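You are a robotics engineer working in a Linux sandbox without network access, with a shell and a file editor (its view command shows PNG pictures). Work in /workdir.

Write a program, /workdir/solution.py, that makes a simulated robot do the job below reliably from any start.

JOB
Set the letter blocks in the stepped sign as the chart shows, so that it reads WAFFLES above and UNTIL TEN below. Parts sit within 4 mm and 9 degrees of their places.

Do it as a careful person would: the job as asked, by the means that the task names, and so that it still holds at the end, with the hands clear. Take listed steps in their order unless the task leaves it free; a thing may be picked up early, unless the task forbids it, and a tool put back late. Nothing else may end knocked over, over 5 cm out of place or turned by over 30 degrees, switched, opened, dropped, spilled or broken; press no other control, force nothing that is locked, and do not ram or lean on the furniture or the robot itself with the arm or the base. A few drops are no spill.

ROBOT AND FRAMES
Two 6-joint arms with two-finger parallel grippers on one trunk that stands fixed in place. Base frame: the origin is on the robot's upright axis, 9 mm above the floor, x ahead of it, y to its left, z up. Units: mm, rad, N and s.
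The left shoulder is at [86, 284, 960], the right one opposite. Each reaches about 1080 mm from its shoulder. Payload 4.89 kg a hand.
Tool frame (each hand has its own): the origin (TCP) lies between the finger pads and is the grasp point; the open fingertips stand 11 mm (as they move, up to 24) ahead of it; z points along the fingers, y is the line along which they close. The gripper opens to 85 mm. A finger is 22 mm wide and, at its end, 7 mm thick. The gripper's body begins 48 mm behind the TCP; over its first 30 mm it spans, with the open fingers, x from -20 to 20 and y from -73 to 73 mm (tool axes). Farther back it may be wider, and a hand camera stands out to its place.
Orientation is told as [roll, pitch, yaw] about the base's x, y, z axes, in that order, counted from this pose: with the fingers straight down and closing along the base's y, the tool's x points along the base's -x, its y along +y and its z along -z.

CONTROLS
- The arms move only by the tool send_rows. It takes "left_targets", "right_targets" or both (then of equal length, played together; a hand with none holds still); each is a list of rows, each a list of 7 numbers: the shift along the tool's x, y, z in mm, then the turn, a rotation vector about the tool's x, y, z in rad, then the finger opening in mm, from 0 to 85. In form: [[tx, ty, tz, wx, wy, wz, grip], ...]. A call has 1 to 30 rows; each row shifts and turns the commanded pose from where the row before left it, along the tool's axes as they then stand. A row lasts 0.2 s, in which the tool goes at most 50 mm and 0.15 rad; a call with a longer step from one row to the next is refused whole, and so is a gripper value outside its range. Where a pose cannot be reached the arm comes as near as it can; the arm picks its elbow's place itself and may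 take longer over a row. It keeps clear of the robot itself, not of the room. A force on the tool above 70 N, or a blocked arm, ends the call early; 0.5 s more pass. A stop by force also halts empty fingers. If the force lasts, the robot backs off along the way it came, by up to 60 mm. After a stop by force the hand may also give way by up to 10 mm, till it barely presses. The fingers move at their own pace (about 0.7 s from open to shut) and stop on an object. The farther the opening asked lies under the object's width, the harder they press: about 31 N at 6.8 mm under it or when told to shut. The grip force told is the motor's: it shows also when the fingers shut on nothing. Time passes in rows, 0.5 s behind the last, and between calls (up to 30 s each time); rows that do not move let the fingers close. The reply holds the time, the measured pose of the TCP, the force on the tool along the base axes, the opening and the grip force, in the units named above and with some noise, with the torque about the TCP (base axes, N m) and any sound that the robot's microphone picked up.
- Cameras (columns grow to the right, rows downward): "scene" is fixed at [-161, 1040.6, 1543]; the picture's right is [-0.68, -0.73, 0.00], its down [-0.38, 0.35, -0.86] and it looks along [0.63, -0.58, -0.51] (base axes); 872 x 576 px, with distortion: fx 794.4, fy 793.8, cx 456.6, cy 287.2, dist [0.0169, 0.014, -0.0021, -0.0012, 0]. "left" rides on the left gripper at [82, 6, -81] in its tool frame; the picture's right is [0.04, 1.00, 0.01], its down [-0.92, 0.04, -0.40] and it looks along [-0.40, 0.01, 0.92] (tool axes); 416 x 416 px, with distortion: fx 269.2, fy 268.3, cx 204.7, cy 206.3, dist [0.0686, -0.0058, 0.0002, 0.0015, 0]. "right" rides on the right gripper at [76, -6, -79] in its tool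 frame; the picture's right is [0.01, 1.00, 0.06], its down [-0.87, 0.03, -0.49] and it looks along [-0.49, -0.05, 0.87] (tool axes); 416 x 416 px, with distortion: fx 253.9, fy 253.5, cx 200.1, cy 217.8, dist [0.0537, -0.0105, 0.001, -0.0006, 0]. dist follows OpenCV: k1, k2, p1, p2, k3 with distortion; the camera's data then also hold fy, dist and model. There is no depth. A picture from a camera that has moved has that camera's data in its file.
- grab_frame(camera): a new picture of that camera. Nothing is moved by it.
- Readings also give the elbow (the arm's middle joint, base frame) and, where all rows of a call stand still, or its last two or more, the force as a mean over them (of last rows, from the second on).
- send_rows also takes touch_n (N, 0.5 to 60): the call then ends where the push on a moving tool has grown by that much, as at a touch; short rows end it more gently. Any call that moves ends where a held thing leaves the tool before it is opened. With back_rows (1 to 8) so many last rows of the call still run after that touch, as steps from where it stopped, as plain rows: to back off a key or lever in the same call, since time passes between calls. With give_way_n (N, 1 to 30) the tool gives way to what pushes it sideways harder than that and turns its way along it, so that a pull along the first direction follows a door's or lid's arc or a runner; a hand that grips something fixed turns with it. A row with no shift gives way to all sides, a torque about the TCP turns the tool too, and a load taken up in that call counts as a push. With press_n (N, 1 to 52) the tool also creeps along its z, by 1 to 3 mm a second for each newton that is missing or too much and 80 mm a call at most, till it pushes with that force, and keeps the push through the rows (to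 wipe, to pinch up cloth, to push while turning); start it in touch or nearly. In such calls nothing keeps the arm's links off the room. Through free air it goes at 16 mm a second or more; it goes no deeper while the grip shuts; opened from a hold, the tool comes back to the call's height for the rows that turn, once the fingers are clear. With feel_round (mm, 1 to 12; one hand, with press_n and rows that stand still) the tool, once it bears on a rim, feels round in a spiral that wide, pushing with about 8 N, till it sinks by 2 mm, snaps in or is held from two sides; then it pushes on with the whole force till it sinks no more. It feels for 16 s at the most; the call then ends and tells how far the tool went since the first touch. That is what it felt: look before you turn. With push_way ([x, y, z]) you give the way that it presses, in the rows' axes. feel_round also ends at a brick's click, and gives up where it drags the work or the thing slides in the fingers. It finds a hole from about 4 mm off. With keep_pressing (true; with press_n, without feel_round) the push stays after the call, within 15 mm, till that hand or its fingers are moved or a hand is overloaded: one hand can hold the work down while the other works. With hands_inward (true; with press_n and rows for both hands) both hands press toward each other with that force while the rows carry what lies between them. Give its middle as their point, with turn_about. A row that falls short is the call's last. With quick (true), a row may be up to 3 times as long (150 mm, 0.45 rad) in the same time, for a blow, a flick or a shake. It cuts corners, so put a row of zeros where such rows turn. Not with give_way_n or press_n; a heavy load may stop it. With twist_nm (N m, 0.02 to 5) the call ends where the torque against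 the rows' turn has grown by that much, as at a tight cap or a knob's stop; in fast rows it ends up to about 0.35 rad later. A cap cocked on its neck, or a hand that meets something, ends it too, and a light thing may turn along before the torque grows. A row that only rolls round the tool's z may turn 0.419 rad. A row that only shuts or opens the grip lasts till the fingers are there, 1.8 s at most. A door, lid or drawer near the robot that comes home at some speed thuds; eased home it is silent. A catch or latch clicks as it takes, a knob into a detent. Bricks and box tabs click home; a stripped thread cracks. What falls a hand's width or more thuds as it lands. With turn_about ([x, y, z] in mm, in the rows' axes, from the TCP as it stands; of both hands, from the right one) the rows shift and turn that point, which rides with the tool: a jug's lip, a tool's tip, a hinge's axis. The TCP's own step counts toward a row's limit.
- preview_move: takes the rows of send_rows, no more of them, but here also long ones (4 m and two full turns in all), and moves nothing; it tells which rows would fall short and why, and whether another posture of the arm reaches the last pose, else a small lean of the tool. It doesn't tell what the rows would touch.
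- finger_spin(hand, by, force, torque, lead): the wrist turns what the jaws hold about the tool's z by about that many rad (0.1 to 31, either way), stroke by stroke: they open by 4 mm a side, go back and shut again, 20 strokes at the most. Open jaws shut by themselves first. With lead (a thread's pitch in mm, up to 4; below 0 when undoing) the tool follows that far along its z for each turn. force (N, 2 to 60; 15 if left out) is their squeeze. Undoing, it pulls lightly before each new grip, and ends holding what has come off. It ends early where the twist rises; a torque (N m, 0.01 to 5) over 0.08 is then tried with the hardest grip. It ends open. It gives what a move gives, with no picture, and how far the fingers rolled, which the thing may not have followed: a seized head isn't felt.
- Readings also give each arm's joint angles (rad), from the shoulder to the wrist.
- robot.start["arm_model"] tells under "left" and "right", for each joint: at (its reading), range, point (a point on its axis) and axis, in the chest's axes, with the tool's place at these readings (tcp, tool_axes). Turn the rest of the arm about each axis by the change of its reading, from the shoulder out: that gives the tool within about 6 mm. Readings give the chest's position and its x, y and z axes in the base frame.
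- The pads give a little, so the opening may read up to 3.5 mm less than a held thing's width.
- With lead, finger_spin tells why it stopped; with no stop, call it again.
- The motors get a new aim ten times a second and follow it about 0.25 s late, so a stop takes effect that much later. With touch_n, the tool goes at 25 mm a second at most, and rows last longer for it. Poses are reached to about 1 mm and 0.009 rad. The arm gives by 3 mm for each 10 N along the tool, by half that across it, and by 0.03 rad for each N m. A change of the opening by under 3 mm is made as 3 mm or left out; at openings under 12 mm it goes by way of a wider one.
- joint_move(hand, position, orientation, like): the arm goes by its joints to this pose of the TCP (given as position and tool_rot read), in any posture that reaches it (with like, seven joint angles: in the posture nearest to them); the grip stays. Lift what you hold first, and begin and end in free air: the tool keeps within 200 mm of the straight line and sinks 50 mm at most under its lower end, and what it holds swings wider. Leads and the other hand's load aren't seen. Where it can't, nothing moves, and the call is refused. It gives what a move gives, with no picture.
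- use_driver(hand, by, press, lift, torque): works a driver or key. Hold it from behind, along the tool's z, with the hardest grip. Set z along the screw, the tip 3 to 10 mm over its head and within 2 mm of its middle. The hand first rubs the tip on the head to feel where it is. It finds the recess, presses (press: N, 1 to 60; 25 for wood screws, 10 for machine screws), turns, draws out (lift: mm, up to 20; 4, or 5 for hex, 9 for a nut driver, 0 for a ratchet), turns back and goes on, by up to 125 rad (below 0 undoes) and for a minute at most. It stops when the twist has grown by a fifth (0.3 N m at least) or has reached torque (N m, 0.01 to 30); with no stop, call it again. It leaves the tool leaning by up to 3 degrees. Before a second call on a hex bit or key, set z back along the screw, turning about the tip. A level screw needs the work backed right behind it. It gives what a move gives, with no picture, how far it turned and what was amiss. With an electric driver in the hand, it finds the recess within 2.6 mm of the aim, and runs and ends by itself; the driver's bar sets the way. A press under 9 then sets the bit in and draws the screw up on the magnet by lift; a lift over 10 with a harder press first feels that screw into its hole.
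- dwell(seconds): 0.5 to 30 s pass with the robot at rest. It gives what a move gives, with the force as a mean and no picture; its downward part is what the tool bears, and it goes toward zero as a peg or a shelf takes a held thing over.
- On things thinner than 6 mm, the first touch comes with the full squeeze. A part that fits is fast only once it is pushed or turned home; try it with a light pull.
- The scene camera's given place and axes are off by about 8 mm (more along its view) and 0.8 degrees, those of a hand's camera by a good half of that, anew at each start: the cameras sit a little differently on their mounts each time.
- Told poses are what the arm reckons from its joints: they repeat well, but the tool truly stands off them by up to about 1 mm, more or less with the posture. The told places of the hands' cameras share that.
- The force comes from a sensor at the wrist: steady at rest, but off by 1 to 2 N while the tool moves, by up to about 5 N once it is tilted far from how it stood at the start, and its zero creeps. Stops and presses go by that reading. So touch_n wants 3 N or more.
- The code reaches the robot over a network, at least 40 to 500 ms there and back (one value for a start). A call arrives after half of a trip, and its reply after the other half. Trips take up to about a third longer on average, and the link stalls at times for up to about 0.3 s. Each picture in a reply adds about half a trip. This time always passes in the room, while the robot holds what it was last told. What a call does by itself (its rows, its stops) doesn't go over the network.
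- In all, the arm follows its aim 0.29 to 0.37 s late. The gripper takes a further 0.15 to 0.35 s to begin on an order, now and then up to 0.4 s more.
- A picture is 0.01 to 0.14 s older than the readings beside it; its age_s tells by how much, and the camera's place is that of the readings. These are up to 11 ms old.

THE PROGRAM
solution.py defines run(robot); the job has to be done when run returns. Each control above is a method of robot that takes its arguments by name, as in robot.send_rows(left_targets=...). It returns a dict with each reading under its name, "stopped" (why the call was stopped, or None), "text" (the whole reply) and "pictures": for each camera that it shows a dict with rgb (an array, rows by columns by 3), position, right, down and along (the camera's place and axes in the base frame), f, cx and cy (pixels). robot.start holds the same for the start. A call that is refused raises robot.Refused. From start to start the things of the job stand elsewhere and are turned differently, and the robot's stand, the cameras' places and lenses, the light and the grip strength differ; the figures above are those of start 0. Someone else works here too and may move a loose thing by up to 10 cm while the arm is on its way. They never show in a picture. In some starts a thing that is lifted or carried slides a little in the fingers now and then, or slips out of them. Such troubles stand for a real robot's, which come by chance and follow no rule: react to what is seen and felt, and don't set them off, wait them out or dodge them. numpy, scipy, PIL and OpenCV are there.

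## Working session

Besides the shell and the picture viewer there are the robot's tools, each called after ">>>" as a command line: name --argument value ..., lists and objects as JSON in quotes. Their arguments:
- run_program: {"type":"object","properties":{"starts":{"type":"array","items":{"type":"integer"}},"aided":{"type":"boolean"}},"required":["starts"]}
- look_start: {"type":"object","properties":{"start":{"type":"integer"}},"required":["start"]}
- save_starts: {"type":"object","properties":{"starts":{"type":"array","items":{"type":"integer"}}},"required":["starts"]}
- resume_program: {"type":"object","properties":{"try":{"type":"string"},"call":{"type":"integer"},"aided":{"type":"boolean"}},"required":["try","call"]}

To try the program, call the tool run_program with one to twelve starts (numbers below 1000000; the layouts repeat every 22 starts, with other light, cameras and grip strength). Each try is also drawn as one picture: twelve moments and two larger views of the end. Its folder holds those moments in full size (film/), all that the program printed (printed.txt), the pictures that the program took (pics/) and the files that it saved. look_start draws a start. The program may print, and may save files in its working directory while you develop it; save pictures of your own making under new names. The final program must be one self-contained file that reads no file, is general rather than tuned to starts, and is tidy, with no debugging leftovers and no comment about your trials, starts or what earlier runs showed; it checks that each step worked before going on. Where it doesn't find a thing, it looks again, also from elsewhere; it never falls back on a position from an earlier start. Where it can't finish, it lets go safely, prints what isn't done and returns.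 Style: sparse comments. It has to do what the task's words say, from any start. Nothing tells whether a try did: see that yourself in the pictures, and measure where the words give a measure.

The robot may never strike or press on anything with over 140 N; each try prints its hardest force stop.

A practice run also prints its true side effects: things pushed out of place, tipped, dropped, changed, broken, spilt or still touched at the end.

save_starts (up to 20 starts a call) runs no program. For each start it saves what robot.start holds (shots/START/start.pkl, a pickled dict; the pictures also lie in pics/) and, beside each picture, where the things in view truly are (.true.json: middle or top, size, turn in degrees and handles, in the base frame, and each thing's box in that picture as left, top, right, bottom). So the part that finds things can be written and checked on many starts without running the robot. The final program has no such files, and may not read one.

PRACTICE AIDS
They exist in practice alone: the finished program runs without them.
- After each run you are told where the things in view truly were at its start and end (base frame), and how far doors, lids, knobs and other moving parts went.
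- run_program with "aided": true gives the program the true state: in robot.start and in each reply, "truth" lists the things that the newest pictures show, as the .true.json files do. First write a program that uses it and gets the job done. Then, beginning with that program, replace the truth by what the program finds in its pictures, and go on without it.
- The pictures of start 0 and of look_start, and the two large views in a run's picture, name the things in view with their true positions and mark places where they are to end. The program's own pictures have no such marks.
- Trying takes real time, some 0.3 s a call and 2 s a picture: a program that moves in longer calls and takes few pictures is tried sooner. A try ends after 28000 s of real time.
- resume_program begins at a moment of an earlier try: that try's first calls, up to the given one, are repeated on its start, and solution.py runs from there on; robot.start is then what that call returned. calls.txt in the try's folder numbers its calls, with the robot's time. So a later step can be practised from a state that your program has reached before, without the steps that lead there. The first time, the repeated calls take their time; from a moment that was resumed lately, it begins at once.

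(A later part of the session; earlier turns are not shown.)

```bash
cd /workdir && ls && wc -l src/*.py && cat src/p1_base.py src/p2_view.py
```

```text
build.py
calls.py
dev_elbow.py
dev_fine.py
dev_run.py
dev_spy.py
dev_survey.py
dev_tol.py
ed.py
lib.py
mont.py
pans.py
pics
prep.py
reach.py
replay.py
runs
scene.py
scenes
shots
solution.py
src
start0
stub.py
t1.py
t_ba.py
t_blocks.py
t_cal.py
t_chart.py
t_cmd.py
t_col.py
t_col2.py
t_crop.py
t_font.py
t_held.py
t_held2.py
t_held3.py
t_heldcol.py
t_plan.py
t_r14.py
t_rack.py
t_read.py
t_room.py
t_route.py
t_self.py
t_shape.py
t_show.py
t_sign0.py
t_surv.py
t_track.py
t_x.py
tmp
util.py
  253 src/p1_base.py
  193 src/p2_view.py
  109 src/p3_room.py
  157 src/p4_sign.py
  288 src/p5_blocks.py
  285 src/p6_arm.py
  310 src/p7_job.py
  251 src/p8_set.py
 1846 total
"""Sets letter blocks in a stepped sign so that it reads WAFFLES above and UNTIL TEN below.

Lengths are in mm, angles in rad and poses are 4x4 matrices in the base frame. The frame of a
block, of the sign and of the chart has x to the reader's right, y away from the reader and z up.
"""
import copy
import itertools
from collections import Counter, namedtuple

import cv2
import numpy as np
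from scipy import ndimage
from scipy.optimize import least_squares
from scipy.spatial.transform import Rotation

LINES = ("UNTIL TEN", "WAFFLES")

# Proportions of the parts; their common scale is measured.
BLOCK = np.array([32.0, 12.0, 48.0])
ROUNDING = 1.3
PITCH = 38.0
POCKET = np.array([33.0, 13.3, 12.0])
ROW_Y = (-28.0, 28.0)
ROW_Z = (26.0, 62.0)
SIGN_PARTS = (((-180, -50, 0), (180, 50, 14)), ((-180, -44, 14), (180, -12, 26)),
              ((-180, 12, 14), (180, 50, 50)), ((-180, 12, 50), (180, 44, 62)))
CHART = np.array([430.0, 155.0, 268.0])
GROOVE_HEIGHT, RACK_HEIGHT = 6.0, 14.0
USUAL_TABLE_HEIGHT = 740.0

X, Y, Z = np.eye(3)
FINGERS_DOWN = np.diag([-1.0, 1.0, -1.0])
CORNERS = np.array(list(itertools.product((-1.0, 1.0), repeat=3)))


class Trouble(Exception):
    """A step did not work; places tells where things may have changed."""

    def __init__(self, what, *places):
        super().__init__(what)
        self.places = list(places)


# ---------------------------------------------------------------- geometry

def turn(vector):
    return Rotation.from_rotvec(vector).as_matrix()


def pose(position=(0, 0, 0), axes=np.eye(3)):
    position, axes = np.asarray(position, float), np.asarray(axes, float)
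    out = np.zeros(np.broadcast_shapes(position.shape[:-1], axes.shape[:-2]) + (4, 4))
    out[..., :3, :3], out[..., :3, 3], out[..., 3, 3] = axes, position, 1
    return out


def flat_pose(x, y, z, yaw):
    x, y, z, yaw = np.broadcast_arrays(x, y, z, yaw)
    return pose(np.stack([x, y, z], -1), turn(yaw[..., None] * Z))


def inverse(frame):
    return np.linalg.inv(frame)


def apply(frame, points):
    """Points (n, 3) of one frame or of a stack of frames, in the parent frame."""
    return np.asarray(points) @ np.swapaxes(frame[..., :3, :3], -1, -2) + frame[..., None, :3, 3]


def shifted(frame, shift):
    return pose(frame[..., :3, 3] + shift, frame[..., :3, :3])


def moved(frame, step):
    """The frame after steps of a shift and a turn about its own origin, both in base axes."""
    return pose(frame[:3, 3] + step[..., :3], turn(step[..., 3:]) @ frame[:3, :3])


def nudged(frame, step):
    """The frame after steps (dx, dy, dyaw) on the table."""
    return moved(frame, step @ np.eye(6)[[0, 1, 5]])


def heading(vector):
    return np.arctan2(vector[..., 1], vector[..., 0])


def norm(vectors):
    return np.linalg.norm(vectors, axis=-1)


def unit(vectors):
    return vectors / np.maximum(norm(vectors), 1e-9)[..., None]


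def difference(a, b):
    """Distance and angle between two poses."""
    return norm(a[:3, 3] - b[:3, 3]), Rotation.from_matrix(a[:3, :3].T @ b[:3, :3]).magnitude()


def grid(*axes):
    return np.stack(np.meshgrid(*axes, indexing="ij"), -1).reshape(-1, len(axes)).astype(float)


def ramp(value, zero, one):
    return np.clip((value - zero) / (one - zero), 0, 1)


def climb(score, start, steps, rounds):
    """Pattern search for the greatest score; score takes a stack of parameter rows."""
    best = np.array(start, float)
    pattern = grid(*[(0, -step, step) if step else (0,) for step in steps])
    pattern = pattern[np.count_nonzero(pattern, 1) <= 3]
    for _ in range(rounds):
        for _ in range(8):
            values = score(best + pattern)
            index = int(np.argmax(values))
            best = best + pattern[index]
            if index == 0:
                break
        pattern = pattern / 2
    return best, float(values[index])


class Box:
    def __init__(self, frame, half):
        self.frame, self.half = frame, np.asarray(half, float)

    @classmethod
    def between(cls, frame, low, high):
        low, high = np.asarray(low, float), np.asarray(high, float)
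        return cls(frame @ pose((low + high) / 2), (high - low) / 2)

    def local(self, points):
        return (points - self.frame[:3, 3]) @ self.frame[:3, :3]

    def corners(self, grow=0.0):
        return apply(self.frame, CORNERS * (self.half + grow))

    def distance(self, points):
        beyond = np.abs(self.local(points)) - self.half
        return norm(np.maximum(beyond, 0)) + np.minimum(beyond.max(-1), 0)

    def hides(self, eye, points, grow=0.0):
        """Whether the box stands between the eye and each point."""
        start = self.local(eye)
        way = self.local(points) - start
        way = np.where(np.abs(way) < 1e-9, 1e-9, way)
        a, b = (-self.half - grow - start) / way, (self.half + grow - start) / way
        enter, leave = np.minimum(a, b).max(-1), np.maximum(a, b).min(-1)
        return (enter < leave) & (enter < 1) & (leave > 0)


def hidden(boxes, eye, points, grow=0.0):
    out = np.zeros(np.broadcast_shapes(np.shape(eye), np.shape(points))[:-1], bool)
    for box in boxes:
        out |= box.hides(eye, points, grow)
    return out


def room(centres, radii, boxes, most=40.0):
    """The least distance from the boxes for each row of balls."""
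    least = np.full(len(centres), most)
    low, high = (centres - radii[:, None]).min(1) - most, (centres + radii[:, None]).max(1) + most
    for box in boxes:
        corners = box.corners()
        near = ((low < corners.max(0)) & (high > corners.min(0))).all(1)
        least[near] = np.minimum(least[near], (box.distance(centres[near]) - radii).min(1))
    return least


# ---------------------------------------------------------------- the arm's shape

def fingertip(gap):
    """How far the fingertips stand ahead of the TCP at this opening."""
    return np.sqrt(57.5 ** 2 - (gap / 2 - 5.7) ** 2) - 33.0


def finger_balls(gap):
    """Balls (x, y, z, radius) in the tool frame that stand for both fingers."""
    side, tip = gap / 2, fingertip(gap)
    balls = [(x, side + 3.6, tip - back, 3.6) for x in (-8, 0, 8) for back in (3, 9, 16, 24, 33)]
    balls += [(x, side + out, tip - back, radius) for x in (-3, 3)
              for out, back, radius in ((8, 20, 6), (11, 30, 7), (14, 40, 9), (24, 51, 9))]
    balls += [(x, side + 8, tip - 46, 8) for x in (-12, 12)]
    balls += [(x, side * 0.6 + 10, tip - 64, 10) for x in (-10, 10)]
    balls += [(0, side * 0.6 + 41, tip - 68, 12), (0, 62, -80, 14)]
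    balls = np.array(balls, float)
    return np.vstack([balls, balls * [1, -1, 1, 1]])


class Kinematics:
    """Postures are (heading, shoulder, elbow, wrist pitch from level, wrist roll, spin)."""

    LEAST_ELBOW = 0.11
    MOST_SPIN = 2.95

    def __init__(self, model, chest):
        points, axes = np.array(model["point"]), np.array(model["axis"])
        across = axes[1]
        self.shoulder = points[0] + chest
        self.upper = norm(np.cross(points[3] - points[1], across))
        self.fore = norm(np.cross(points[4] - points[3], across))
        self.offset = (points[5] - points[0]) @ across
        self.wrist = norm(np.cross(points[6] - points[5], axes[6]))
        self.tool = abs((points[5] - model["tcp"]) @ axes[6])
        self.span = (self.upper + self.fore) * np.cos(self.LEAST_ELBOW / 2)

    def chain(self, postures):
        """Tool poses, the joints (elbow and three at the wrist) and the arm's sideways axis."""
        head, lift, elbow, pitch, roll, spin = np.moveaxis(np.asarray(postures)[..., None], -2, 0)
        out, across = np.cos(head) * X + np.sin(head) * Y, np.cos(head) * Y - np.sin(head) * X
        axes = turn(head * Z) @ turn(pitch * Y) @ turn(roll * X) @ turn(spin * Z) @ FINGERS_DOWN
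        first = self.shoulder + self.upper * (np.sin(lift) * out + np.cos(lift) * Z)
        second = first + self.fore * (np.sin(lift + elbow) * out + np.cos(lift + elbow) * Z)
        third = second + self.offset * across
        fourth = third + self.wrist * (np.cos(pitch) * out - np.sin(pitch) * Z)
        return pose(fourth + self.tool * axes[..., 2], axes), (first, second, third, fourth), across

    def tool_pose(self, postures):
        return self.chain(postures)[0]

    def solve(self, tools, short=0.0):
        """The postures nearest to tool poses, and whether each can be taken and falls short by no more than that."""
        along = tools[..., :3, 2]
        centre = tools[..., :3, 3] - self.tool * along - self.shoulder
        head = heading(centre) - np.arcsin(np.clip(self.offset / norm(centre[..., :2]), -1, 1))
        rest = turn(-head[..., None] * Z) @ tools[..., :3, :3] @ FINGERS_DOWN
        pitch = np.arctan2(rest[..., 0, 2], rest[..., 2, 2])
        roll = -np.arcsin(np.clip(rest[..., 1, 2], -1, 1))
        spin = np.arctan2(rest[..., 1, 0], rest[..., 1, 1])
        out = centre[..., 0] * np.cos(head) + centre[..., 1] * np.sin(head) - self.wrist * np.cos(pitch)
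        up = centre[..., 2] + self.wrist * np.sin(pitch)
        cosine = (out ** 2 + up ** 2 - self.upper ** 2 - self.fore ** 2) / (2 * self.upper * self.fore)
        elbow = np.arccos(np.clip(cosine, -1, np.cos(self.LEAST_ELBOW)))
        lift = np.arctan2(out, up) - np.arctan2(self.fore * np.sin(elbow), self.upper + self.fore * np.cos(elbow))
        fine = ((np.hypot(out, up) < self.span + short) & (out > 150) & (elbow < 2.6) & (lift > -0.6)
                & (np.abs(spin) < self.MOST_SPIN) & (np.abs(roll) < 1.1) & (pitch < 0.9) & (pitch > -1.3))
        return np.stack([head, lift, elbow, pitch, roll, spin], -1), fine

    def link_balls(self, postures):
        """Centres (postures, n, 3) and radii of balls that stand for the arm's links."""
        tools, (elbow, second, third, fourth), across = self.chain(postures)
        inward, along = np.sign(self.offset) * across, tools[..., :3, 2]
        ahead = (fourth - third) / self.wrist
        balls = [(elbow + (second - elbow) * share, 48) for share in np.linspace(0.15, 1, 8)]
        balls += [(elbow, 52), (elbow + 135 * inward, 68), (second - 15 * inward, 48), (second + 65 * inward, 44)]
        balls += [(third + step * ahead, 47) for step in (-20, 15, 50)]
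        balls += [(fourth + step * along, 46) for step in (-20, 15, 50, 85)]
        return np.stack([centre for centre, _ in balls], -2), np.array([radius for _, radius in balls], float)


# ---------------------------------------------------------------- pictures

def chroma(rgb):
    """Redness, blueness, and a greenness that warm and cool light leave nearly alone."""
    logs = np.log(cv2.GaussianBlur(rgb.astype(np.float32), (0, 0), 0.7) + 8)
    red, blue = logs[..., 0] - logs[..., 1], logs[..., 2] - logs[..., 1]
    return np.dstack([red, blue, -0.72 * red - 0.28 * blue])


class Camera:
    """What is learnt about one camera: how it really sits, and how it shows colours."""

    def __init__(self):
        self.correction = np.zeros(6)
        self.table = self.white = self.rays = None

    @staticmethod
    def mount(correction):
        return pose(correction[:3], turn(correction[3:]))

    def learn_colours(self, views):
        colours = np.concatenate([view.chroma[view.clear] for view in views])
        rgb = np.concatenate([view.rgb[view.clear] for view in views])
        lit = rgb[:, 1] > 40
        colours, rgb = colours[lit], rgb[lit]
        green = colours[:, 2] - 0.3 * colours[:, 0]
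        self.table = np.median(colours[green > np.percentile(green, 93) - 0.06], 0)
        pale = (colours[:, 2] < self.table[2] - 0.05) & (colours[:, 0] - colours[:, 1] < 0.4) & (rgb.max(1) < 250)
        light = rgb[pale].min(1)
        self.white = np.median(colours[pale][light >= np.percentile(light, 90)], 0) if pale.any() else np.zeros(3)
        self.white[2] = min(self.white[2], self.table[2] - 0.07)


class View:
    """One picture, with maps of where it shows table, wood and pale things."""

    def __init__(self, picture, camera, tool, gap):
        self.camera, self.tool = camera, tool
        self.rgb = np.asarray(picture["rgb"])
        self.size = np.array(self.rgb.shape[1::-1])
        left, _, right = np.linalg.svd(np.array([picture[key] for key in ("right", "down", "along")], float).T)
        self.told = pose(picture["position"], left @ right)
        self.focal = np.array([picture["f"], picture.get("fy", picture["f"])])
        self.centre = np.array([picture["cx"], picture["cy"]])
        self.dist = np.array(picture.get("dist", np.zeros(5)), float)
        self.frame = self.told @ camera.mount(camera.correction)
        self.chroma = chroma(self.rgb)
        self.clear = ~self.finger_mask(gap)
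        if camera.table is None:
            camera.learn_colours([self])
        self.refresh()

    def finger_mask(self, gap):
        mask = np.zeros(self.rgb.shape[:2], np.uint8)
        spare = 1.0 if self.camera.correction.any() else 7.0
        balls = finger_balls(gap)
        shell = unit(np.vstack([CORNERS, np.eye(3), -np.eye(3)]))
        for ball in balls[balls[:, 2] > -45]:
            self.paint(mask, apply(self.tool, ball[:3] + shell * (ball[3] + spare)))
        self.paint(mask, Box.between(self.tool, (-20, -73, -78), (20, 73, -48)).corners(spare + 2))
        return ndimage.binary_closing(np.pad(mask, 6, "edge"), iterations=5)[6:-6, 6:-6]

    def refresh(self):
        """Takes over what has been learnt about the camera."""
        camera = self.camera
        self.frame = self.told @ camera.mount(camera.correction)
        contrast = camera.table[2] - camera.white[2]
        red, blue, green = np.moveaxis((self.chroma - camera.white.astype(np.float32)) / np.float32(contrast), -1, 0)
        self.green = ramp(green, 0.35, 0.65) * ramp(red, 0.5, 0.2) * ramp(blue, 0.6, 0.2)
        self.light = self.rgb.astype(np.float32).mean(2)
        table = (self.green > 0.9) & self.clear
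        self.level = float(np.median(self.light[table])) if table.any() else 80.0
        self.wood = ramp(red, 0.9, 1.4)
        self.bright_wood = self.wood * ramp(self.rgb[..., 0] / np.float32(self.level), 0.7, 1.1)
        blue_light = self.rgb[..., 2] / np.float32(self.level * np.exp(camera.white[1]))
        unlettered = cv2.morphologyEx(blue_light, cv2.MORPH_CLOSE, np.ones((7, 7))) + 0.01
        self.brown = (1 - self.green) * ramp(green + 0.5 * np.log(unlettered), -0.3, -0.7)
        pale = (1 - self.green - self.brown) * ramp(unlettered, 0.2, 0.8)
        self.pale = cv2.morphologyEx(pale, cv2.MORPH_OPEN, np.ones((3, 3)))

    @property
    def eye(self):
        return self.frame[:3, 3]

    def pixels(self, local):
        """Pixels of points given in the camera's own frame."""
        depth = np.maximum(local[..., 2], 1.0)
        x, y = np.clip(local[..., 0] / depth, -9, 9), np.clip(local[..., 1] / depth, -9, 9)
        k1, k2, p1, p2, k3 = self.dist
        r = np.minimum(x * x + y * y, 2.0)
        gain = 1 + r * (k1 + r * (k2 + r * k3))
        return np.stack([x * gain + 2 * p1 * x * y + p2 * (r + 2 * x * x),
                         y * gain + 2 * p2 * x * y + p1 * (r + 2 * y * y)], -1) * self.focal + self.centre

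    def project(self, points, frame=None):
        frame = self.frame if frame is None else frame
        return self.pixels((points - frame[:3, 3]) @ frame[:3, :3])

    def shows(self, pixels, border=2):
        """Whether pixels lie in the picture and off the fingers."""
        inside = ((pixels >= border) & (pixels <= self.size - 1 - border)).all(-1)
        index = np.clip(np.rint(pixels), 0, self.size - 1).astype(int)
        return inside & self.clear[index[..., 1], index[..., 0]]

    def ground(self, height):
        """The point at this height that each pixel looks at."""
        if self.camera.rays is None:
            pixels = grid(*map(np.arange, self.size)).reshape(*self.size, 2).swapaxes(0, 1)
            flat = cv2.undistortPoints(((pixels - self.centre) / self.focal).reshape(-1, 1, 2), np.eye(3), self.dist)
            self.camera.rays = np.dstack([flat.reshape(pixels.shape), np.ones(pixels.shape[:2])])
        rays = self.camera.rays @ self.frame[:3, :3].T
        return self.eye + rays * (height - self.eye[2]) / np.minimum(rays[..., 2:], -1e-3)

    def paint(self, image, points, value=1):
        """Fills the outline of a convex thing."""
        outline = cv2.convexHull(np.rint(self.project(points) * 8).astype(np.int32))
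        cv2.fillConvexPoly(image, outline, value, shift=3)

    def at(self, image, points):
        """A map's values at points in space, and whether each point is in view."""
        pixels = self.project(points)
        return sample(image, pixels), self.shows(pixels)


def sample(image, pixels):
    flat = pixels.reshape(-1, 2).astype(np.float32)
    padded = np.zeros((len(flat) // 1024 + 1, 1024, 2), np.float32)
    padded.reshape(-1, 2)[:len(flat)] = flat
    values = cv2.remap(np.asarray(image, np.float32), padded, None, cv2.INTER_LINEAR)
    return values.reshape((-1,) + image.shape[2:])[:len(flat)].reshape(pixels.shape[:-1] + image.shape[2:])


class Edges:
    """Points on a thing's edges, matched to the edges in one picture.

    Where falling is set, the picture has to get darker to the left of the edge's way, seen from above.
    """

    def __init__(self, view, frame, points, ways, reach, falling=None, blockers=(), image=None):
        world = apply(frame, points)
        pixels = view.project(world)
        tangents = unit(view.project(world + ways @ frame[:3, :3].T) - pixels)
        normals = tangents[:, ::-1] * [1, -1]
        usable = view.shows(pixels, reach + 3) & ~hidden(blockers, view.eye, world, 1.0)
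        offsets = np.arange(-reach - 1, reach + 1.01, 0.5)
        strip = (pixels[:, None, None] + offsets[:, None, None] * normals[:, None, None]
                 + np.array([-1.2, 0, 1.2])[:, None] * tangents[:, None, None])
        profile = sample(view.rgb if image is None else image, strip).mean(2)
        change = profile[:, 2:] - profile[:, :-2]
        strength = norm(change) + 2 * np.abs(change @ [-0.72, 1, -0.28])
        if falling is not None:
            strength *= ~falling[:, None] | (change.sum(-1) < 0)
        before, here, after = strength[:, :-2], strength[:, 1:-1], strength[:, 2:]
        offsets = offsets[2:-2]
        peaks = here * ((here > before) & (here >= after))
        pick = np.arange(len(points)), np.argmax(np.sqrt(peaks) * np.exp(-0.7 * (offsets / reach) ** 2), 1)
        bend = np.minimum(before - 2 * here + after, -1e-6)[pick]
        shift = offsets[pick[1]] + np.clip(0.25 * (before - after)[pick] / bend, -0.25, 0.25)
        weights = ramp(peaks[pick] / (profile.mean((1, 2)) + 30), 0.06, 0.25)
        keep = usable & (weights > 0)
        self.view, self.sought = view, int(usable.sum())
        self.points, self.normals, self.weights = points[keep], normals[keep], weights[keep]
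        self.found = (pixels + shift[:, None] * normals)[keep]

    def misfit(self, frame, camera_frame=None):
        pixels = self.view.project(apply(frame, self.points), camera_frame)
        return ((pixels - self.found) * self.normals).sum(1)

    def residuals(self, frame, camera_frame=None, width=0.6):
        """Misfits in units of their spread, with outliers damped."""
        misfit = self.misfit(frame, camera_frame)
        return np.sign(misfit) * np.sqrt(self.weights * np.log1p((misfit / width) ** 2))

    def support(self, frame):
        return float(np.sum(np.abs(self.misfit(frame)) < 1.0)) / max(self.sought, 1)


def along_edges(segments, spacing, trim):
    """Points along line segments, clear of their ends, and the segments' ways."""
    points, ways = [np.zeros((0, 3))], [np.zeros((0, 3))]
    for start, end in np.asarray(segments, float):
        length = norm(end - start)
        steps = np.linspace(trim, length - trim, max(2, int(length / spacing)))
        points.append(start + steps[:, None] * unit(end - start))
        ways.append(np.tile(unit(end - start), (len(steps), 1)))
    return np.vstack(points), np.vstack(ways)


def rectangle(centre, half):
    corners = np.asarray(centre) + np.array([(-1, -1, 0), (1, -1, 0), (1, 1, 0), (-1, 1, 0)]) * [*half, 0]
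    return list(zip(corners, np.roll(corners, -1, 0)))
```

```bash
cd /workdir && cat src/p3_room.py src/p4_sign.py
```

```text
# ---------------------------------------------------------------- table and chart

class Table:
    """The table top. Its frame has x from the robot's side to the far wall."""

    CELL = 5.0

    def __init__(self, views, height):
        self.height = height
        xs, ys = np.arange(0, 1700, self.CELL), np.arange(-1200, 1400, self.CELL)
        cells = grid(xs, ys, [height]).reshape(len(xs), len(ys), 3)
        votes = np.zeros(cells.shape[:2])
        for view in views:
            green, seen = view.at(view.green, cells)
            votes += seen * np.where(green > 0.5, 1.0, -0.3)
        top = ndimage.binary_opening(votes > 0.15, iterations=3)
        labels, _ = ndimage.label(ndimage.binary_dilation(top, iterations=4))
        top &= labels == np.argmax(np.bincount(labels[top], minlength=1))
        if top.sum() * self.CELL ** 2 < 1e5:
            raise Trouble("the table is not in view")
        rim = cells[top & ~ndimage.binary_erosion(top)]
        yaws = np.radians(np.arange(-90, 90, 0.25))
        spans = np.percentile(rim @ turn(yaws[:, None] * Z), (0.5, 99.5), axis=1)
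        sizes = spans[1] - spans[0]
        best = np.argmin(np.where(sizes[:, 0] <= sizes[:, 1], sizes[:, 0] * sizes[:, 1], np.inf))
        axes = turn(yaws[best] * Z)
        self.yaw, self.half = yaws[best], sizes[best, :2] / 2
        self.frame = pose(axes @ spans[:, best].mean(0), axes)

    def inset(self, points):
        """How far points lie inside the table's outline."""
        return (self.half - np.abs((points - self.frame[:3, 3]) @ self.frame[:3, :2])).min(-1)

    def spots(self, step, border, height=0.0):
        """A grid of points over the table."""
        axes = [np.linspace(border - half, half - border, int(2 * (half - border) / step) + 1) for half in self.half]
        return apply(self.frame, grid(*axes, [height]))

    def boxes(self):
        """The top and the walls behind it and at its right end."""
        deep, wide = self.half
        return [Box.between(self.frame, (-1500, -1500, -200), (1500, 1500, 0)),
                Box.between(self.frame, (deep, -1500, -200), (deep + 500, 1500, 1500)),
                Box.between(self.frame, (-1500, -wide - 500, -200), (1500, -wide, 1500))]


class Chart:
    """The leaning chart, found by its two orange bands on white; its frame is at its lower edge."""

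    def __init__(self, views, table):
        self.views, self.height = views, table.height
        spots = table.spots(20, 60)
        spots = spots[np.abs((spots - table.frame[:3, 3]) @ table.frame[:3, 1]) < table.half[1] - 200]
        tries = np.array([(x, y, table.yaw - np.pi / 2 + yaw, 1) for x, y, _ in spots
                          for yaw in np.radians(np.arange(-35, 36, 7))])
        scores = np.concatenate([self.score(part, 5) for part in np.array_split(tries, 10)])
        fits = [climb(lambda rows: self.score(rows, 15), start, (8, 8, 0.04, 0.02), 3)
                for start in tries[np.argsort(-scores)[:4]]]
        (x, y, yaw, scale), self.quality = max(fits, key=lambda fit: fit[1])
        self.frame, self.size = flat_pose(x, y, self.height, yaw), CHART * scale

    def score(self, rows, count):
        frames = flat_pose(rows[:, 0], rows[:, 1], self.height, rows[:, 2])
        frames[:, :3, :3] *= np.clip(rows[:, 3, None, None], 0.92, 1.08)
        along = np.linspace(-0.46, 0.46, count)
        sides = np.linspace(0.02, 0.6, count // 2)

        def face(across, up):
            return grid(across, up)[:, [0, 1, 1]] * CHART

        bands = face(along, (0.145, 0.23, 0.445, 0.525))
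        white = np.vstack([face(along, (0.015, 0.11, 0.8)), face((-0.49, 0.49), sides)])
        around = np.vstack([grid(along * CHART[0], (-4, -14), [0]), face((-0.515, 0.515), sides)])
        total = 0.0
        for view in self.views:
            blank = (1 - view.wood) * (1 - view.green) * ramp(view.light / view.level, 0.6, 1.0)
            for image, points in ((view.bright_wood, bands), (blank, white), (view.green, around)):
                values, seen = view.at(image, apply(frames, points))
                total = total + ((values - 0.4) * seen).mean(1)
        return total

    def boxes(self):
        wide, deep, high = self.size
        slope = self.frame @ pose(axes=turn(-np.arctan2(deep, high) * X))
        return [Box.between(slope, (-wide / 2, 0, 0), (wide / 2, 60, np.hypot(deep, high))),
                Box.between(self.frame, (-wide / 2, 0, 0), (wide / 2, deep + 30, 4)),
                Box.between(self.frame, (-wide / 2, deep * 0.6, 0), (wide / 2, deep + 30, high * 0.6))]


def find_racks(views, table, blockers):
    """Boxes for the wide, low things on the table."""
    xs, ys = (np.arange(10 - half, half - 10, 3.0) for half in table.half)
    cells = apply(table.frame, grid(xs, ys, [RACK_HEIGHT / 2])).reshape(len(xs), len(ys), 3)
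    votes = np.zeros(cells.shape[:2])
    for view in views:
        green, seen = view.at(view.green, cells)
        seen[seen] = ~hidden(blockers, view.eye, cells[seen], 3)
        votes += seen * np.where(green > 0.5, -3, 1)
    disc = cv2.getStructuringElement(cv2.MORPH_ELLIPSE, (17, 17))
    labels, count = ndimage.label(ndimage.binary_opening(votes > 0, disc))
    racks = []
    for label in range(1, count + 1):
        centre, size, degrees = cv2.minAreaRect(cells[labels == label][:, :2].astype(np.float32))
        if min(size) > 100:
            frame = flat_pose(*centre, table.height + RACK_HEIGHT / 2, np.radians(degrees))
            racks.append(Box(frame, np.array([*size, RACK_HEIGHT]) / 2))
    return racks


# ---------------------------------------------------------------- the sign

POCKETS = [(letter, np.array([(index - (len(line) - 1) / 2) * PITCH, y, z]))
           for line, y, z in zip(LINES, ROW_Y, ROW_Z) for index, letter in enumerate(line)]
MOUTHS = np.array([mouth for _, mouth in POCKETS])


def scaled(rows):
    """Frames, with the scale in their axes, for rows of (x, y, z, yaw, scale)."""
    frames = flat_pose(*np.moveaxis(rows[..., :4], -1, 0))
    frames[..., :3, :3] *= rows[..., 4, None, None]
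    return frames


class Sign:
    """The stepped sign; its state is (x, y, z of its foot, yaw, scale)."""

    RIMS = along_edges([side for mouth in MOUTHS for side in rectangle(mouth, POCKET[:2] / 2)], 4.5, 3)
    RAILS = along_edges([side for y, z in zip(ROW_Y, ROW_Z) for side in rectangle((0, y, z), (179.6, 15.9))], 8, 4)
    HOLES = MOUTHS[:, None] + grid((-13, 0, 13), (-3, 3), [0])
    WOOD = np.vstack([(MOUTHS[:, None] + grid((-PITCH / 2, PITCH / 2), [0], [0])).reshape(-1, 3),
                      (MOUTHS[:, None] + grid([0], (-11.5, 11.5), [0])).reshape(-1, 3),
                      grid((-174, -160, -146, 146, 160, 174), (ROW_Y[1] - 3, ROW_Y[1] + 3), ROW_Z[1:])])
    AROUND = np.vstack([grid(np.linspace(-170, 170, 8), [-56], [7]), grid(np.linspace(-170, 170, 8), [56], [45]),
                        grid((-186, 186), ROW_Y[:1], (7, 26)), grid((-186, 186), ROW_Y[1:], (7, 62))])

    def __init__(self, state):
        self.state = np.array(state, float)

    @property
    def frame(self):
        return flat_pose(*self.state[:4])

    @property
    def scale(self):
        return self.state[4]

    def boxes(self):
        return [Box.between(self.frame, *(np.array(part) * self.scale)) for part in SIGN_PARTS]

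    def mouths(self):
        return apply(self.frame, MOUTHS * self.scale)

    def seat(self, index):
        """The pose of a block that stands in this pocket."""
        return self.frame @ pose((MOUTHS[index] + (BLOCK[2] / 2 - POCKET[2]) * Z) * self.scale)

    @staticmethod
    def open_to(view, frame, points):
        """Whether points of the sign are not behind its own high step."""
        eye = apply(inverse(frame), [view.eye])[0]
        return ~hidden([Box.between(pose(), *part) for part in SIGN_PARTS[2:]], eye, points, -0.2)

    @classmethod
    def scorer(cls, views, blockers, filled=()):
        """A function that tells how well states of the sign fit the colours in these views."""
        holes = np.delete(cls.HOLES, list(filled), 0).reshape(-1, 3)
        tops = cls.HOLES[list(filled)].reshape(-1, 3) + (BLOCK[2] - POCKET[2]) * Z
        maps = []
        for view in views:
            free = np.ones(view.light.shape, np.uint8)
            for box in blockers:
                view.paint(free, box.corners(), 0)
            red = view.rgb[..., 0].astype(np.float32)
            woody = cv2.dilate(view.bright_wood, np.ones((41, 41))) * (1 - view.green) * free
            share = red / (cv2.dilate(red * view.wood, np.ones((41, 41))) + 1)
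            maps += [(view, woody * ramp(share, 0.65, 0.35), holes, 1 - len(filled) / len(POCKETS)),
                     (view, view.pale * free, tops, len(filled) / len(POCKETS)),
                     (view, view.bright_wood * free * ramp(share, 0.45, 0.8), cls.WOOD, 1.5),
                     (view, view.green * free, cls.AROUND, 0.5)]

        def score(rows):
            total, frames = 0.0, scaled(rows)
            for view, image, points, weight in maps:
                values, seen = view.at(image, apply(frames, points))
                seen &= cls.open_to(view, frames[len(frames) // 2], points)
                total = total + weight * ((values - 0.3) * seen).sum(1) / max(len(points), 1)
            return total

        return score

    @classmethod
    def find(cls, views, table, blockers, scale=None, filled=()):
        """The sign that fits these views best, or None if they show too little wood."""
        spots = table.spots(8, 0, 35)
        woody = sum(np.prod(view.at(view.bright_wood, spots), 0) * ~hidden(blockers, view.eye, spots, 8)
                    for view in views)
        spots, woody = spots[woody > 0.5], woody[woody > 0.5]
        if len(spots) < 60:
            return None
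        centres, yaws = spots[::len(spots) // 200 + 1], np.arange(0, np.pi, 0.08)
        bars = []
        for yaw in yaws:
            local = np.abs((spots - centres[:, None]) @ turn(yaw * Z)[:, :2])
            bars.append((2.0 * (local < (175, 55)).all(-1) - (local < (215, 95)).all(-1)) @ woody)
        yaw, centre = np.unravel_index(np.argmax(bars), np.shape(bars))
        score, steps = cls.scorer(views, blockers, filled), (3, 3, 0 if scale else 3, 0.02, 0 if scale else 0.012)
        fits = []
        for way in yaws[yaw] + np.array([0, np.pi]):
            tries = grid(np.arange(-60, 61, 6), np.arange(-48, 49, 6), [table.height],
                         way + np.arange(-0.2, 0.21, 0.04), [scale or 0.96])
            tries[:, :2] = tries[:, :2] @ turn(way * Z)[:2, :2].T + centres[centre, :2]
            for start in tries[np.argsort(-score(tries))[:2]]:
                fits.append(climb(score, cls.counted_off(score, climb(score, start, steps, 1)[0]), steps, 3))
        return cls(max(fits, key=lambda fit: fit[1])[0])

    @staticmethod
    def counted_off(score, state):
        """The best of the states that differ from this one by whole pockets."""
        tries = state + np.outer(np.arange(-4, 5) * PITCH * state[4], (np.cos(state[3]), np.sin(state[3]), 0, 0, 0))
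        return tries[np.argmax(score(tries))]

    def edges(self, view, reach, blockers=(), state=None):
        frame = scaled(self.state if state is None else state)
        points, ways = (np.vstack(pair) for pair in zip(self.RIMS, self.RAILS))
        falling = np.arange(len(points)) < len(self.RIMS[0])
        keep = self.open_to(view, frame, points)
        return Edges(view, frame, points[keep], ways[keep], reach, falling[keep], blockers)

    def aligned(self, view, blockers=()):
        """The state near this one that best fits the colours of one view."""
        score = self.scorer([view], blockers)
        tries = self.state + grid(np.arange(-15, 16, 3), np.arange(-15, 16, 3), (-5, 0, 5), (-0.02, 0, 0.02), [0])
        return climb(score, tries[np.argmax(score(tries))], (1.5, 1.5, 2.5, 0.01, 0), 2)[0]

    def fitted(self, view, blockers, spread, reaches=(4, 2), state=None):
        """The state that fits the edges in one view, and the matched edges."""
        start = self.state if state is None else state
        spread, step = np.diag(spread) @ np.eye(4, 5), np.zeros(4)
        for reach in reaches:
            edges = self.edges(view, reach, blockers, start + step @ spread)
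            step = least_squares(lambda s: np.concatenate(
                [edges.residuals(scaled(start + s @ spread), width=0.3 * reach), s]), step).x
        return start + step @ spread, edges

    def calibrate(self, views, blockers=()):
        """Finds the sign's state and how a camera sits on its hand from that camera's views; counts those used."""
        fits = [self.fitted(view, blockers, (5, 5, 8, 0.02), (4, 3, 2), self.aligned(view)) for view in views]
        matches = [edges for state, edges in fits if edges.sought > 80 and edges.support(scaled(state)) > 0.55]
        if not matches:
            return 0
        camera, spread = views[0].camera, np.array([4, 4, 6, 0.008, 0.008, 0.008])

        def residuals(values, width):
            frame, mount = scaled(values[:5]), camera.mount(values[5:] * spread)
            parts = [0.4 * edges.residuals(frame, edges.view.told @ mount, width) for edges in matches]
            return np.concatenate(parts + [values[5:], (values[:5] - self.state) / (30, 30, 15, 1, 0.05)])

        values = np.concatenate([self.state, camera.correction / spread])
        for width in (3.0, 1.0, 0.6):
            values = least_squares(residuals, values, args=(width,), x_scale="jac").x
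        self.state, camera.correction = values[:5], values[5:] * spread
        for view in views:
            view.refresh()
        return sum(edges.support(scaled(self.state)) > 0.5 for edges in matches)
```

```bash
cd /workdir && cat src/p5_blocks.py
```

```text
# ---------------------------------------------------------------- the blocks

STANDING, LYING, ON_EDGE = np.eye(3), turn(-np.pi / 2 * X), turn(np.pi / 2 * Y)
HALF_TURNS = pose(axes=turn(np.pi * np.array([0 * X, Y, Z, X])))


# The strokes of each letter, in mm from the middle of the block's face.
STROKES = {
    "A": [[(-6.3, -5), (0, 19.3), (6.3, -5)], [(-4.5, 0.8), (4.5, 0.8)]],
    "E": [[(4, 19.3), (-2.7, 19.3), (-2.7, -5), (4, -5)], [(-2.7, 7.7), (2.7, 7.7)]],
    "F": [[(4.3, 19.3), (-2.7, 19.3), (-2.7, -5)], [(-2.7, 7.7), (2.8, 7.7)]],
    "H": [[(-5.3, 19.3), (-5.3, -5)], [(5.2, 19.3), (5.2, -5)], [(-5.3, 7.7), (5.2, 7.7)]],
    "I": [[(0, 19.3), (0, -5)]],
    "L": [[(-2.2, 19.3), (-2.2, -5), (5, -5)]],
    "M": [[(-7.7, -5), (-6.5, 19.3), (0, -5), (6.5, 19.3), (7.7, -5)]],
    "N": [[(-5.3, -5), (-5.3, 19.3), (5, -5), (5, 19.3)]],
    "P": [[(-4.3, -5), (-4.3, 19.3), (2, 19.3), (5, 17), (5.6, 13), (5, 9), (2, 6.7), (-4.3, 6.7)]],
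    "S": [[(5, 14), (3.5, 18), (0, 19.5), (-3.7, 18), (-4.8, 14), (-3, 10), (3, 4), (5, 0), (3.8, -3.7), (0, -5),
           (-3.7, -3.5), (-5.3, 0.5)]],
    "T": [[(-5, 19.3), (5, 19.3)], [(0, 19.3), (0, -5)]],
    "U": [[(-5.6, 19.3), (-5.6, 1), (-4, -3.5), (0, -5), (4, -3.5), (5.3, 1), (5.3, 19.3)]],
    "W": [[(-9, 19.3), (-5, -5), (0, 19.3), (5, -5), (9.3, 19.3)]],
}


def glyph(strokes):
    """The ink on a block's face, one pixel to the mm, with the rows running upward."""
    image = np.zeros((int(BLOCK[2]) * 8, int(BLOCK[0]) * 8), np.float32)
    cv2.polylines(image, [np.int32((stroke + BLOCK[::2] / 2) * 8) for stroke in strokes], False, 1.0, 24)
    return cv2.resize(image, None, fx=1 / 8, fy=1 / 8, interpolation=cv2.INTER_AREA)


def box_surface(counts):
    """Points spread over the faces of the cube from -1 to 1, their normals and their shares of a face."""
    points, normals, shares = [], [], []
    for axis, side in itertools.product(range(3), (-1, 1)):
        face = grid(*[[side] if other == axis else np.linspace(-1, 1, count) * (1 - 0.5 / count)
                      for other, count in enumerate(counts)])
        points += list(face)
        normals += [np.eye(3)[axis]] * len(face)
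        shares += [1 / len(face)] * len(face)
    return np.array(points), np.array(normals), np.array(shares)


class Block:
    """A block, with the odds of each letter in each of the four ways that its box may be turned."""

    FACE = grid(np.arange(-21.5, 22), [-BLOCK[1] / 2], np.arange(-13.5, 14))[:, ::-1].reshape(44, 28, 3) / BLOCK
    FIELD = grid((-10, 10), [-BLOCK[1] / 2], (-7, 20)) / BLOCK
    GLYPHS = np.dstack([glyph(strokes)[::way, ::way] for way in (1, -1) for strokes in STROKES.values()])

    def __init__(self, frame, size):
        self.frame, self.size = frame, size
        self.odds = np.zeros((4, len(STROKES))) + ((frame @ HALF_TURNS)[:, 2, 2:3] > 0.9)
        self.sharpness = np.zeros(4)
        self.views_read = set()

    @property
    def centre(self):
        return self.frame[:3, 3]

    @property
    def box(self):
        return Box(self.frame, self.size / 2)

    @property
    def lead(self):
        return np.ptp(np.sort(self.odds, None)[-2:])

    @property
    def letter(self):
        return list(STROKES)[np.argmax(self.odds[0])] if self.lead > 8 else None

    def edges(self, view, reach, blockers=()):
        """Matches the rounded edges that face the camera."""
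        core, eye = self.size / 2 - ROUNDING, self.box.local(view.eye)
        segments = []
        for a, b in itertools.combinations(CORNERS, 2):
            facing = (a * eye - core)[a == b]
            if len(facing) == 2 and facing.max() > ROUNDING:
                outward = (a + b) / 2
                outward[a == b] *= unit(np.ones(2) if facing.min() > 0 else np.abs(facing[::-1]))
                segments.append(np.array([a, b]) * core + ROUNDING * outward)
        return Edges(view, self.frame, *along_edges(segments, 2.0, 0.8), reach, blockers=blockers)

    def refine(self, views, blockers=(), askew=False):
        """Shifts and turns the block, on its base unless it lies askew, till its edges fit; tells how many do."""
        spread = np.array([2, 2, 2 * askew, 0.1 * askew, 0.1 * askew, 0.1])
        for reach in (5, 3, 2) if askew else (3, 2):
            matches = [self.edges(view, reach, blockers) for view in views]
            step = least_squares(lambda s: np.concatenate(
                [edges.residuals(moved(self.frame, s * spread), width=0.3 * reach) for edges in matches] + [s]), np.zeros(6)).x
            self.frame = moved(self.frame, step * spread)
        return np.average([edges.support(self.frame) for edges in matches], weights=[edges.sought + 1 for edges in matches])

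    def held(self, view, grip, gap):
        """Measures how the block sits in the fingers, and returns the grip as it really is."""
        bare = copy.copy(view)
        bare.clear = np.ones_like(view.clear)
        fingers = [Box(view.tool @ pose((0, side * (gap / 2 + 6.2), fingertip(gap) - 30)), (11, 5, 30)) for side in (1, -1)]
        spread, step = np.array([0.6, 1.0, 0.3, 0.005]), np.zeros(4)

        def frame(step):
            step = step * spread
            return view.tool @ pose(step[:3], turn(step[3] * Y)) @ inverse(grip)

        for reach in (4, 2):
            self.frame = frame(step)
            edges = self.edges(bare, reach, fingers)
            step = least_squares(lambda s: np.concatenate([0.6 * edges.residuals(frame(s), width=0.3 * reach), s]), step).x
        self.frame = frame(step)
        log("held", (step * spread)[:3] @ grip[:3, :3].T, f"{step[3] * spread[3]:.3f} {edges.support(self.frame):.2f}")  # DEV
        return inverse(self.frame) @ view.tool

    def legibility(self, way, eyes, blockers):
        """About how many pixels a mm of one face takes up, seen from each eye."""
        frame = self.frame @ HALF_TURNS[way]
        corners = apply(frame, self.FIELD * self.size)
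        rays = corners.mean(0) - eyes
        facing = unit(rays) @ frame[:3, 1]
        return 260 * facing / norm(rays) * (facing > 0.2) * ~hidden(blockers, eyes[..., None, :], corners, 2).any(-1)

    def misfits(self, view, frame):
        """How badly each letter, upright and upside down, and a bare face fit the picture of a face."""
        pixels = view.project(apply(frame, self.FACE * self.size))
        face = sample(view.light, pixels) + 1
        ink = 1 - face / cv2.morphologyEx(face, cv2.MORPH_CLOSE, np.ones((1, 21)), borderType=cv2.BORDER_REPLICATE)
        slope = np.array([pixels[23, 14], pixels[22, 15]]) - pixels[22, 14]
        misfits = []
        for blur in (0.6, 0.9, 1.3):
            kernel = np.exp(-0.5 * (norm(grid(range(-9, 10), range(-9, 10)) @ slope) / blur) ** 2).reshape(19, 19)
            glyphs = cv2.filter2D(self.GLYPHS, -1, kernel / kernel.sum(), borderType=cv2.BORDER_CONSTANT)
            for row, column in itertools.product(range(5), range(1, 4)):
                part = glyphs[row:row + 44, column:column + 28].reshape(ink.size, -1)
                shared, own = ink.ravel() @ part, (part ** 2).sum(0)
                depth = np.clip(shared / own, 0.55, 1.1)
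                misfits.append(depth ** 2 * own - 2 * depth * shared)
        bare = (ink ** 2).sum() + 1.0
        return bare + np.min(misfits, 0).reshape(2, -1), bare

    def read(self, view, blockers):
        if view in self.views_read or not view.shows(view.project(self.box.corners(-2))).all():
            return
        self.views_read.add(view)
        way = 0 if self.box.local(view.eye)[1] < 0 else 2
        sharpness = self.legibility(way, view.eye, blockers)
        seen = Block(self.frame @ HALF_TURNS[way], self.size)
        if sharpness < 0.15 or seen.refine([view], blockers) < 0.5:
            return
        lettered, bare = self.misfits(view, seen.frame)
        weight = 60 * min(sharpness, 0.7) ** 1.5
        if lettered.min() < 0.35 * bare or lettered.min() > bare:
            self.odds[way:way + 2] += weight * np.log(bare / lettered)
        self.sharpness[way:way + 2] = max(self.sharpness[way], sharpness)
        likeliest = np.argmax(self.odds.max(1))
        order = np.arange(4) ^ likeliest
        self.frame, self.odds, self.sharpness = self.frame @ HALF_TURNS[likeliest], self.odds[order], self.sharpness[order]


class Evidence:
    """What some views tell of where blocks are: above 0 where they show a block, below where they don't."""

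    POINTS, NORMALS, SHARES = box_surface((4, 2, 5))

    def __init__(self, views, table, chart, sign, racks):
        self.views, self.table, self.size = views, table, BLOCK * sign.scale
        self.solids, self.racks = sign.boxes(), racks
        self.suspects = []
        self.maps = []
        for view in views:
            free = view.clear.astype(np.uint8)
            for box in chart.boxes():
                view.paint(free, box.corners(6), 0)
            backed = table.inset(view.ground(table.height)) > 8
            self.maps.append(((view.pale * backed - 2 * view.green - 0.4 * view.brown) * free).astype(np.float32))

    def explain(self, block):
        for view, image in zip(self.views, self.maps):
            view.paint(image, block.box.corners(1 + norm(block.centre - view.eye) / 400), 0)

    def at(self, view, image, points):
        values, seen = view.at(image, points)
        middle = points.reshape(-1, 3).mean(0)
        near = [box for box in self.solids if box.hides(view.eye, middle, norm(points - middle).max())]
        return values * (seen & ~hidden(near, view.eye, points, 1.0))

    def sums(self, frames):
        """For block poses, the area (in block faces) that speaks for each and that which speaks against."""
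        points = apply(frames, self.POINTS * self.size / 2)
        areas = self.SHARES * (self.NORMALS @ (self.size[1] / self.size)) / 2
        sums = np.zeros((2, len(frames)))
        for view, image in zip(self.views, self.maps):
            if view.shows(view.project(points[::10, ::5])).any():
                rays = frames[:, :3, 3] - view.eye
                weights = areas * np.abs(np.einsum("nij,ni->nj", frames[:, :3, :3], unit(rays)) @ self.NORMALS.T)
                values = self.at(view, image, points) * weights * np.minimum(1, (300 / norm(rays)) ** 2)[:, None]
                sums += np.maximum(values, 0).sum(1), np.maximum(-values, 0).sum(1)
        return sums

    def best_near(self, spot, axes, base):
        """The likeliest pose near a spot for a block that rests in this way at this height."""
        height = base + np.abs(axes[2]) @ self.size / 2

        def frames(rows):
            return flat_pose(rows[..., 0], rows[..., 1], height, rows[..., 2]) @ pose(axes=axes)

        def score(rows):
            return np.subtract(*self.sums(frames(rows)))

        tries = grid(spot[0] + np.arange(-10, 11, 5), spot[1] + np.arange(-10, 11, 5), np.arange(8) * np.pi / 8)
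        best, value = climb(score, tries[np.argmax(score(tries))], (2.5, 2.5, 0.2), 3)
        return value, frames(best)

    def denies(self, block):
        (pro,), (contra,) = self.sums(block.frame[None])
        return contra > 0.5 * pro + 0.03

    def rests(self, spot):
        """The ways in which a block can rest at a spot, and the heights that it rests at."""
        if any(rack.distance(spot * [1, 1, 0] + rack.frame[2, 3] * Z) < 0 for rack in self.racks):
            return [(STANDING, self.table.height + GROOVE_HEIGHT), (LYING, self.table.height + RACK_HEIGHT)]
        return [(axes, self.table.height) for axes in (STANDING, LYING, ON_EDGE)]

    def paleness(self, points):
        return sum(self.at(view, image, points) * np.minimum(1, (300 / norm(points - view.eye)) ** 2)
                   for view, image in zip(self.views, self.maps))

    def find(self, spots, known):
        """The blocks that rest over these spots, besides the known ones; what else is pale goes to the suspects."""
        for block in known:
            self.explain(block)
        over_sign = spots[self.solids[0].distance(spots) < 2]
        seeds = np.vstack([spots + height * Z for height in (7, 25, 40)] + [over_sign + height * Z for height in (55, 70, 85, 102)])
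        found = []
        while len(seeds):
            values = self.paleness(seeds)
            seeds, values = seeds[values > 0.5], values[values > 0.5]
            crowd = (norm((seeds[:, None] - seeds)[..., :2]) < 12) @ values
            if crowd.max(initial=0) < 6:
                break
            near = norm((seeds - seeds[np.argmax(crowd)])[:, :2]) < 12
            spot = np.average(seeds, 0, near * values ** 2)
            value, frame = max((self.best_near(spot, *rest) for rest in self.rests(spot)), key=lambda fit: fit[0])
            block = Block(frame, self.size)
            if value > 0.3 and not self.denies(block) and self.sunk(frame[None], self.solids) < 2:
                found.append(block)
                self.explain(block)
            else:
                self.suspects.append(spot)
            seeds = seeds[~near]
        sound = [block for block in found if self.outlined(block, known + found) > 0.55]
        self.suspects[:0] = [block.centre for block in found if block not in sound]
        return sound

    def sunk(self, frames, boxes):
        """How deep a block would be inside the boxes in each pose."""
        return -room(apply(frames, self.POINTS * self.size / 2), np.zeros(len(self.POINTS)), boxes, 0.0)

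    def find_askew(self, spot, known):
        """The block near a point, in whatever way it lies, or None."""
        for block in known:
            self.explain(block)
        points = spot + grid(*[np.arange(-36, 37, 4)] * 3)
        values = self.paleness(points) * (points[:, 2] > self.table.height)
        if values.max() < 1.5:
            return None
        start = pose(points[values > 0.7 * values.max()].mean(0))
        solids = self.solids + self.table.boxes() + [block.box for block in known]

        def score(rows):
            frames = moved(start, rows)
            return np.subtract(*self.sums(frames)) - 0.1 * self.sunk(frames, solids)

        tries = grid([0], [0], [0], *[np.linspace(-1.4, 1.4, 8)] * 3)
        fits = [climb(score, row, (5, 5, 5, 0.25, 0.25, 0.25), 3) for row in tries[np.argsort(-score(tries))[:40:5]]]
        blocks = [Block(moved(start, row), self.size) for row, value in fits if value > 0.3]
        supports = [self.outlined(block, known, True) * (not self.denies(block)) for block in blocks]
        log("askew", spot.round(), np.round([value for _, value in fits], 2), np.round(supports, 2))  # DEV
        return blocks[np.argmax(supports)] if max(supports, default=0) > 0.6 else None

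    def outlined(self, block, blocks, askew=False):
        """Fits a block to its edges in the nearest views and tells how well they bear it out."""
        views = [view for view in self.views if view.shows(view.project(block.centre), 10)]
        views.sort(key=lambda view: norm(view.eye - block.centre))
        blockers = self.solids + [other.box for other in blocks if other is not block]
        return block.refine(views[:5], blockers, askew) if views else 0.0
```

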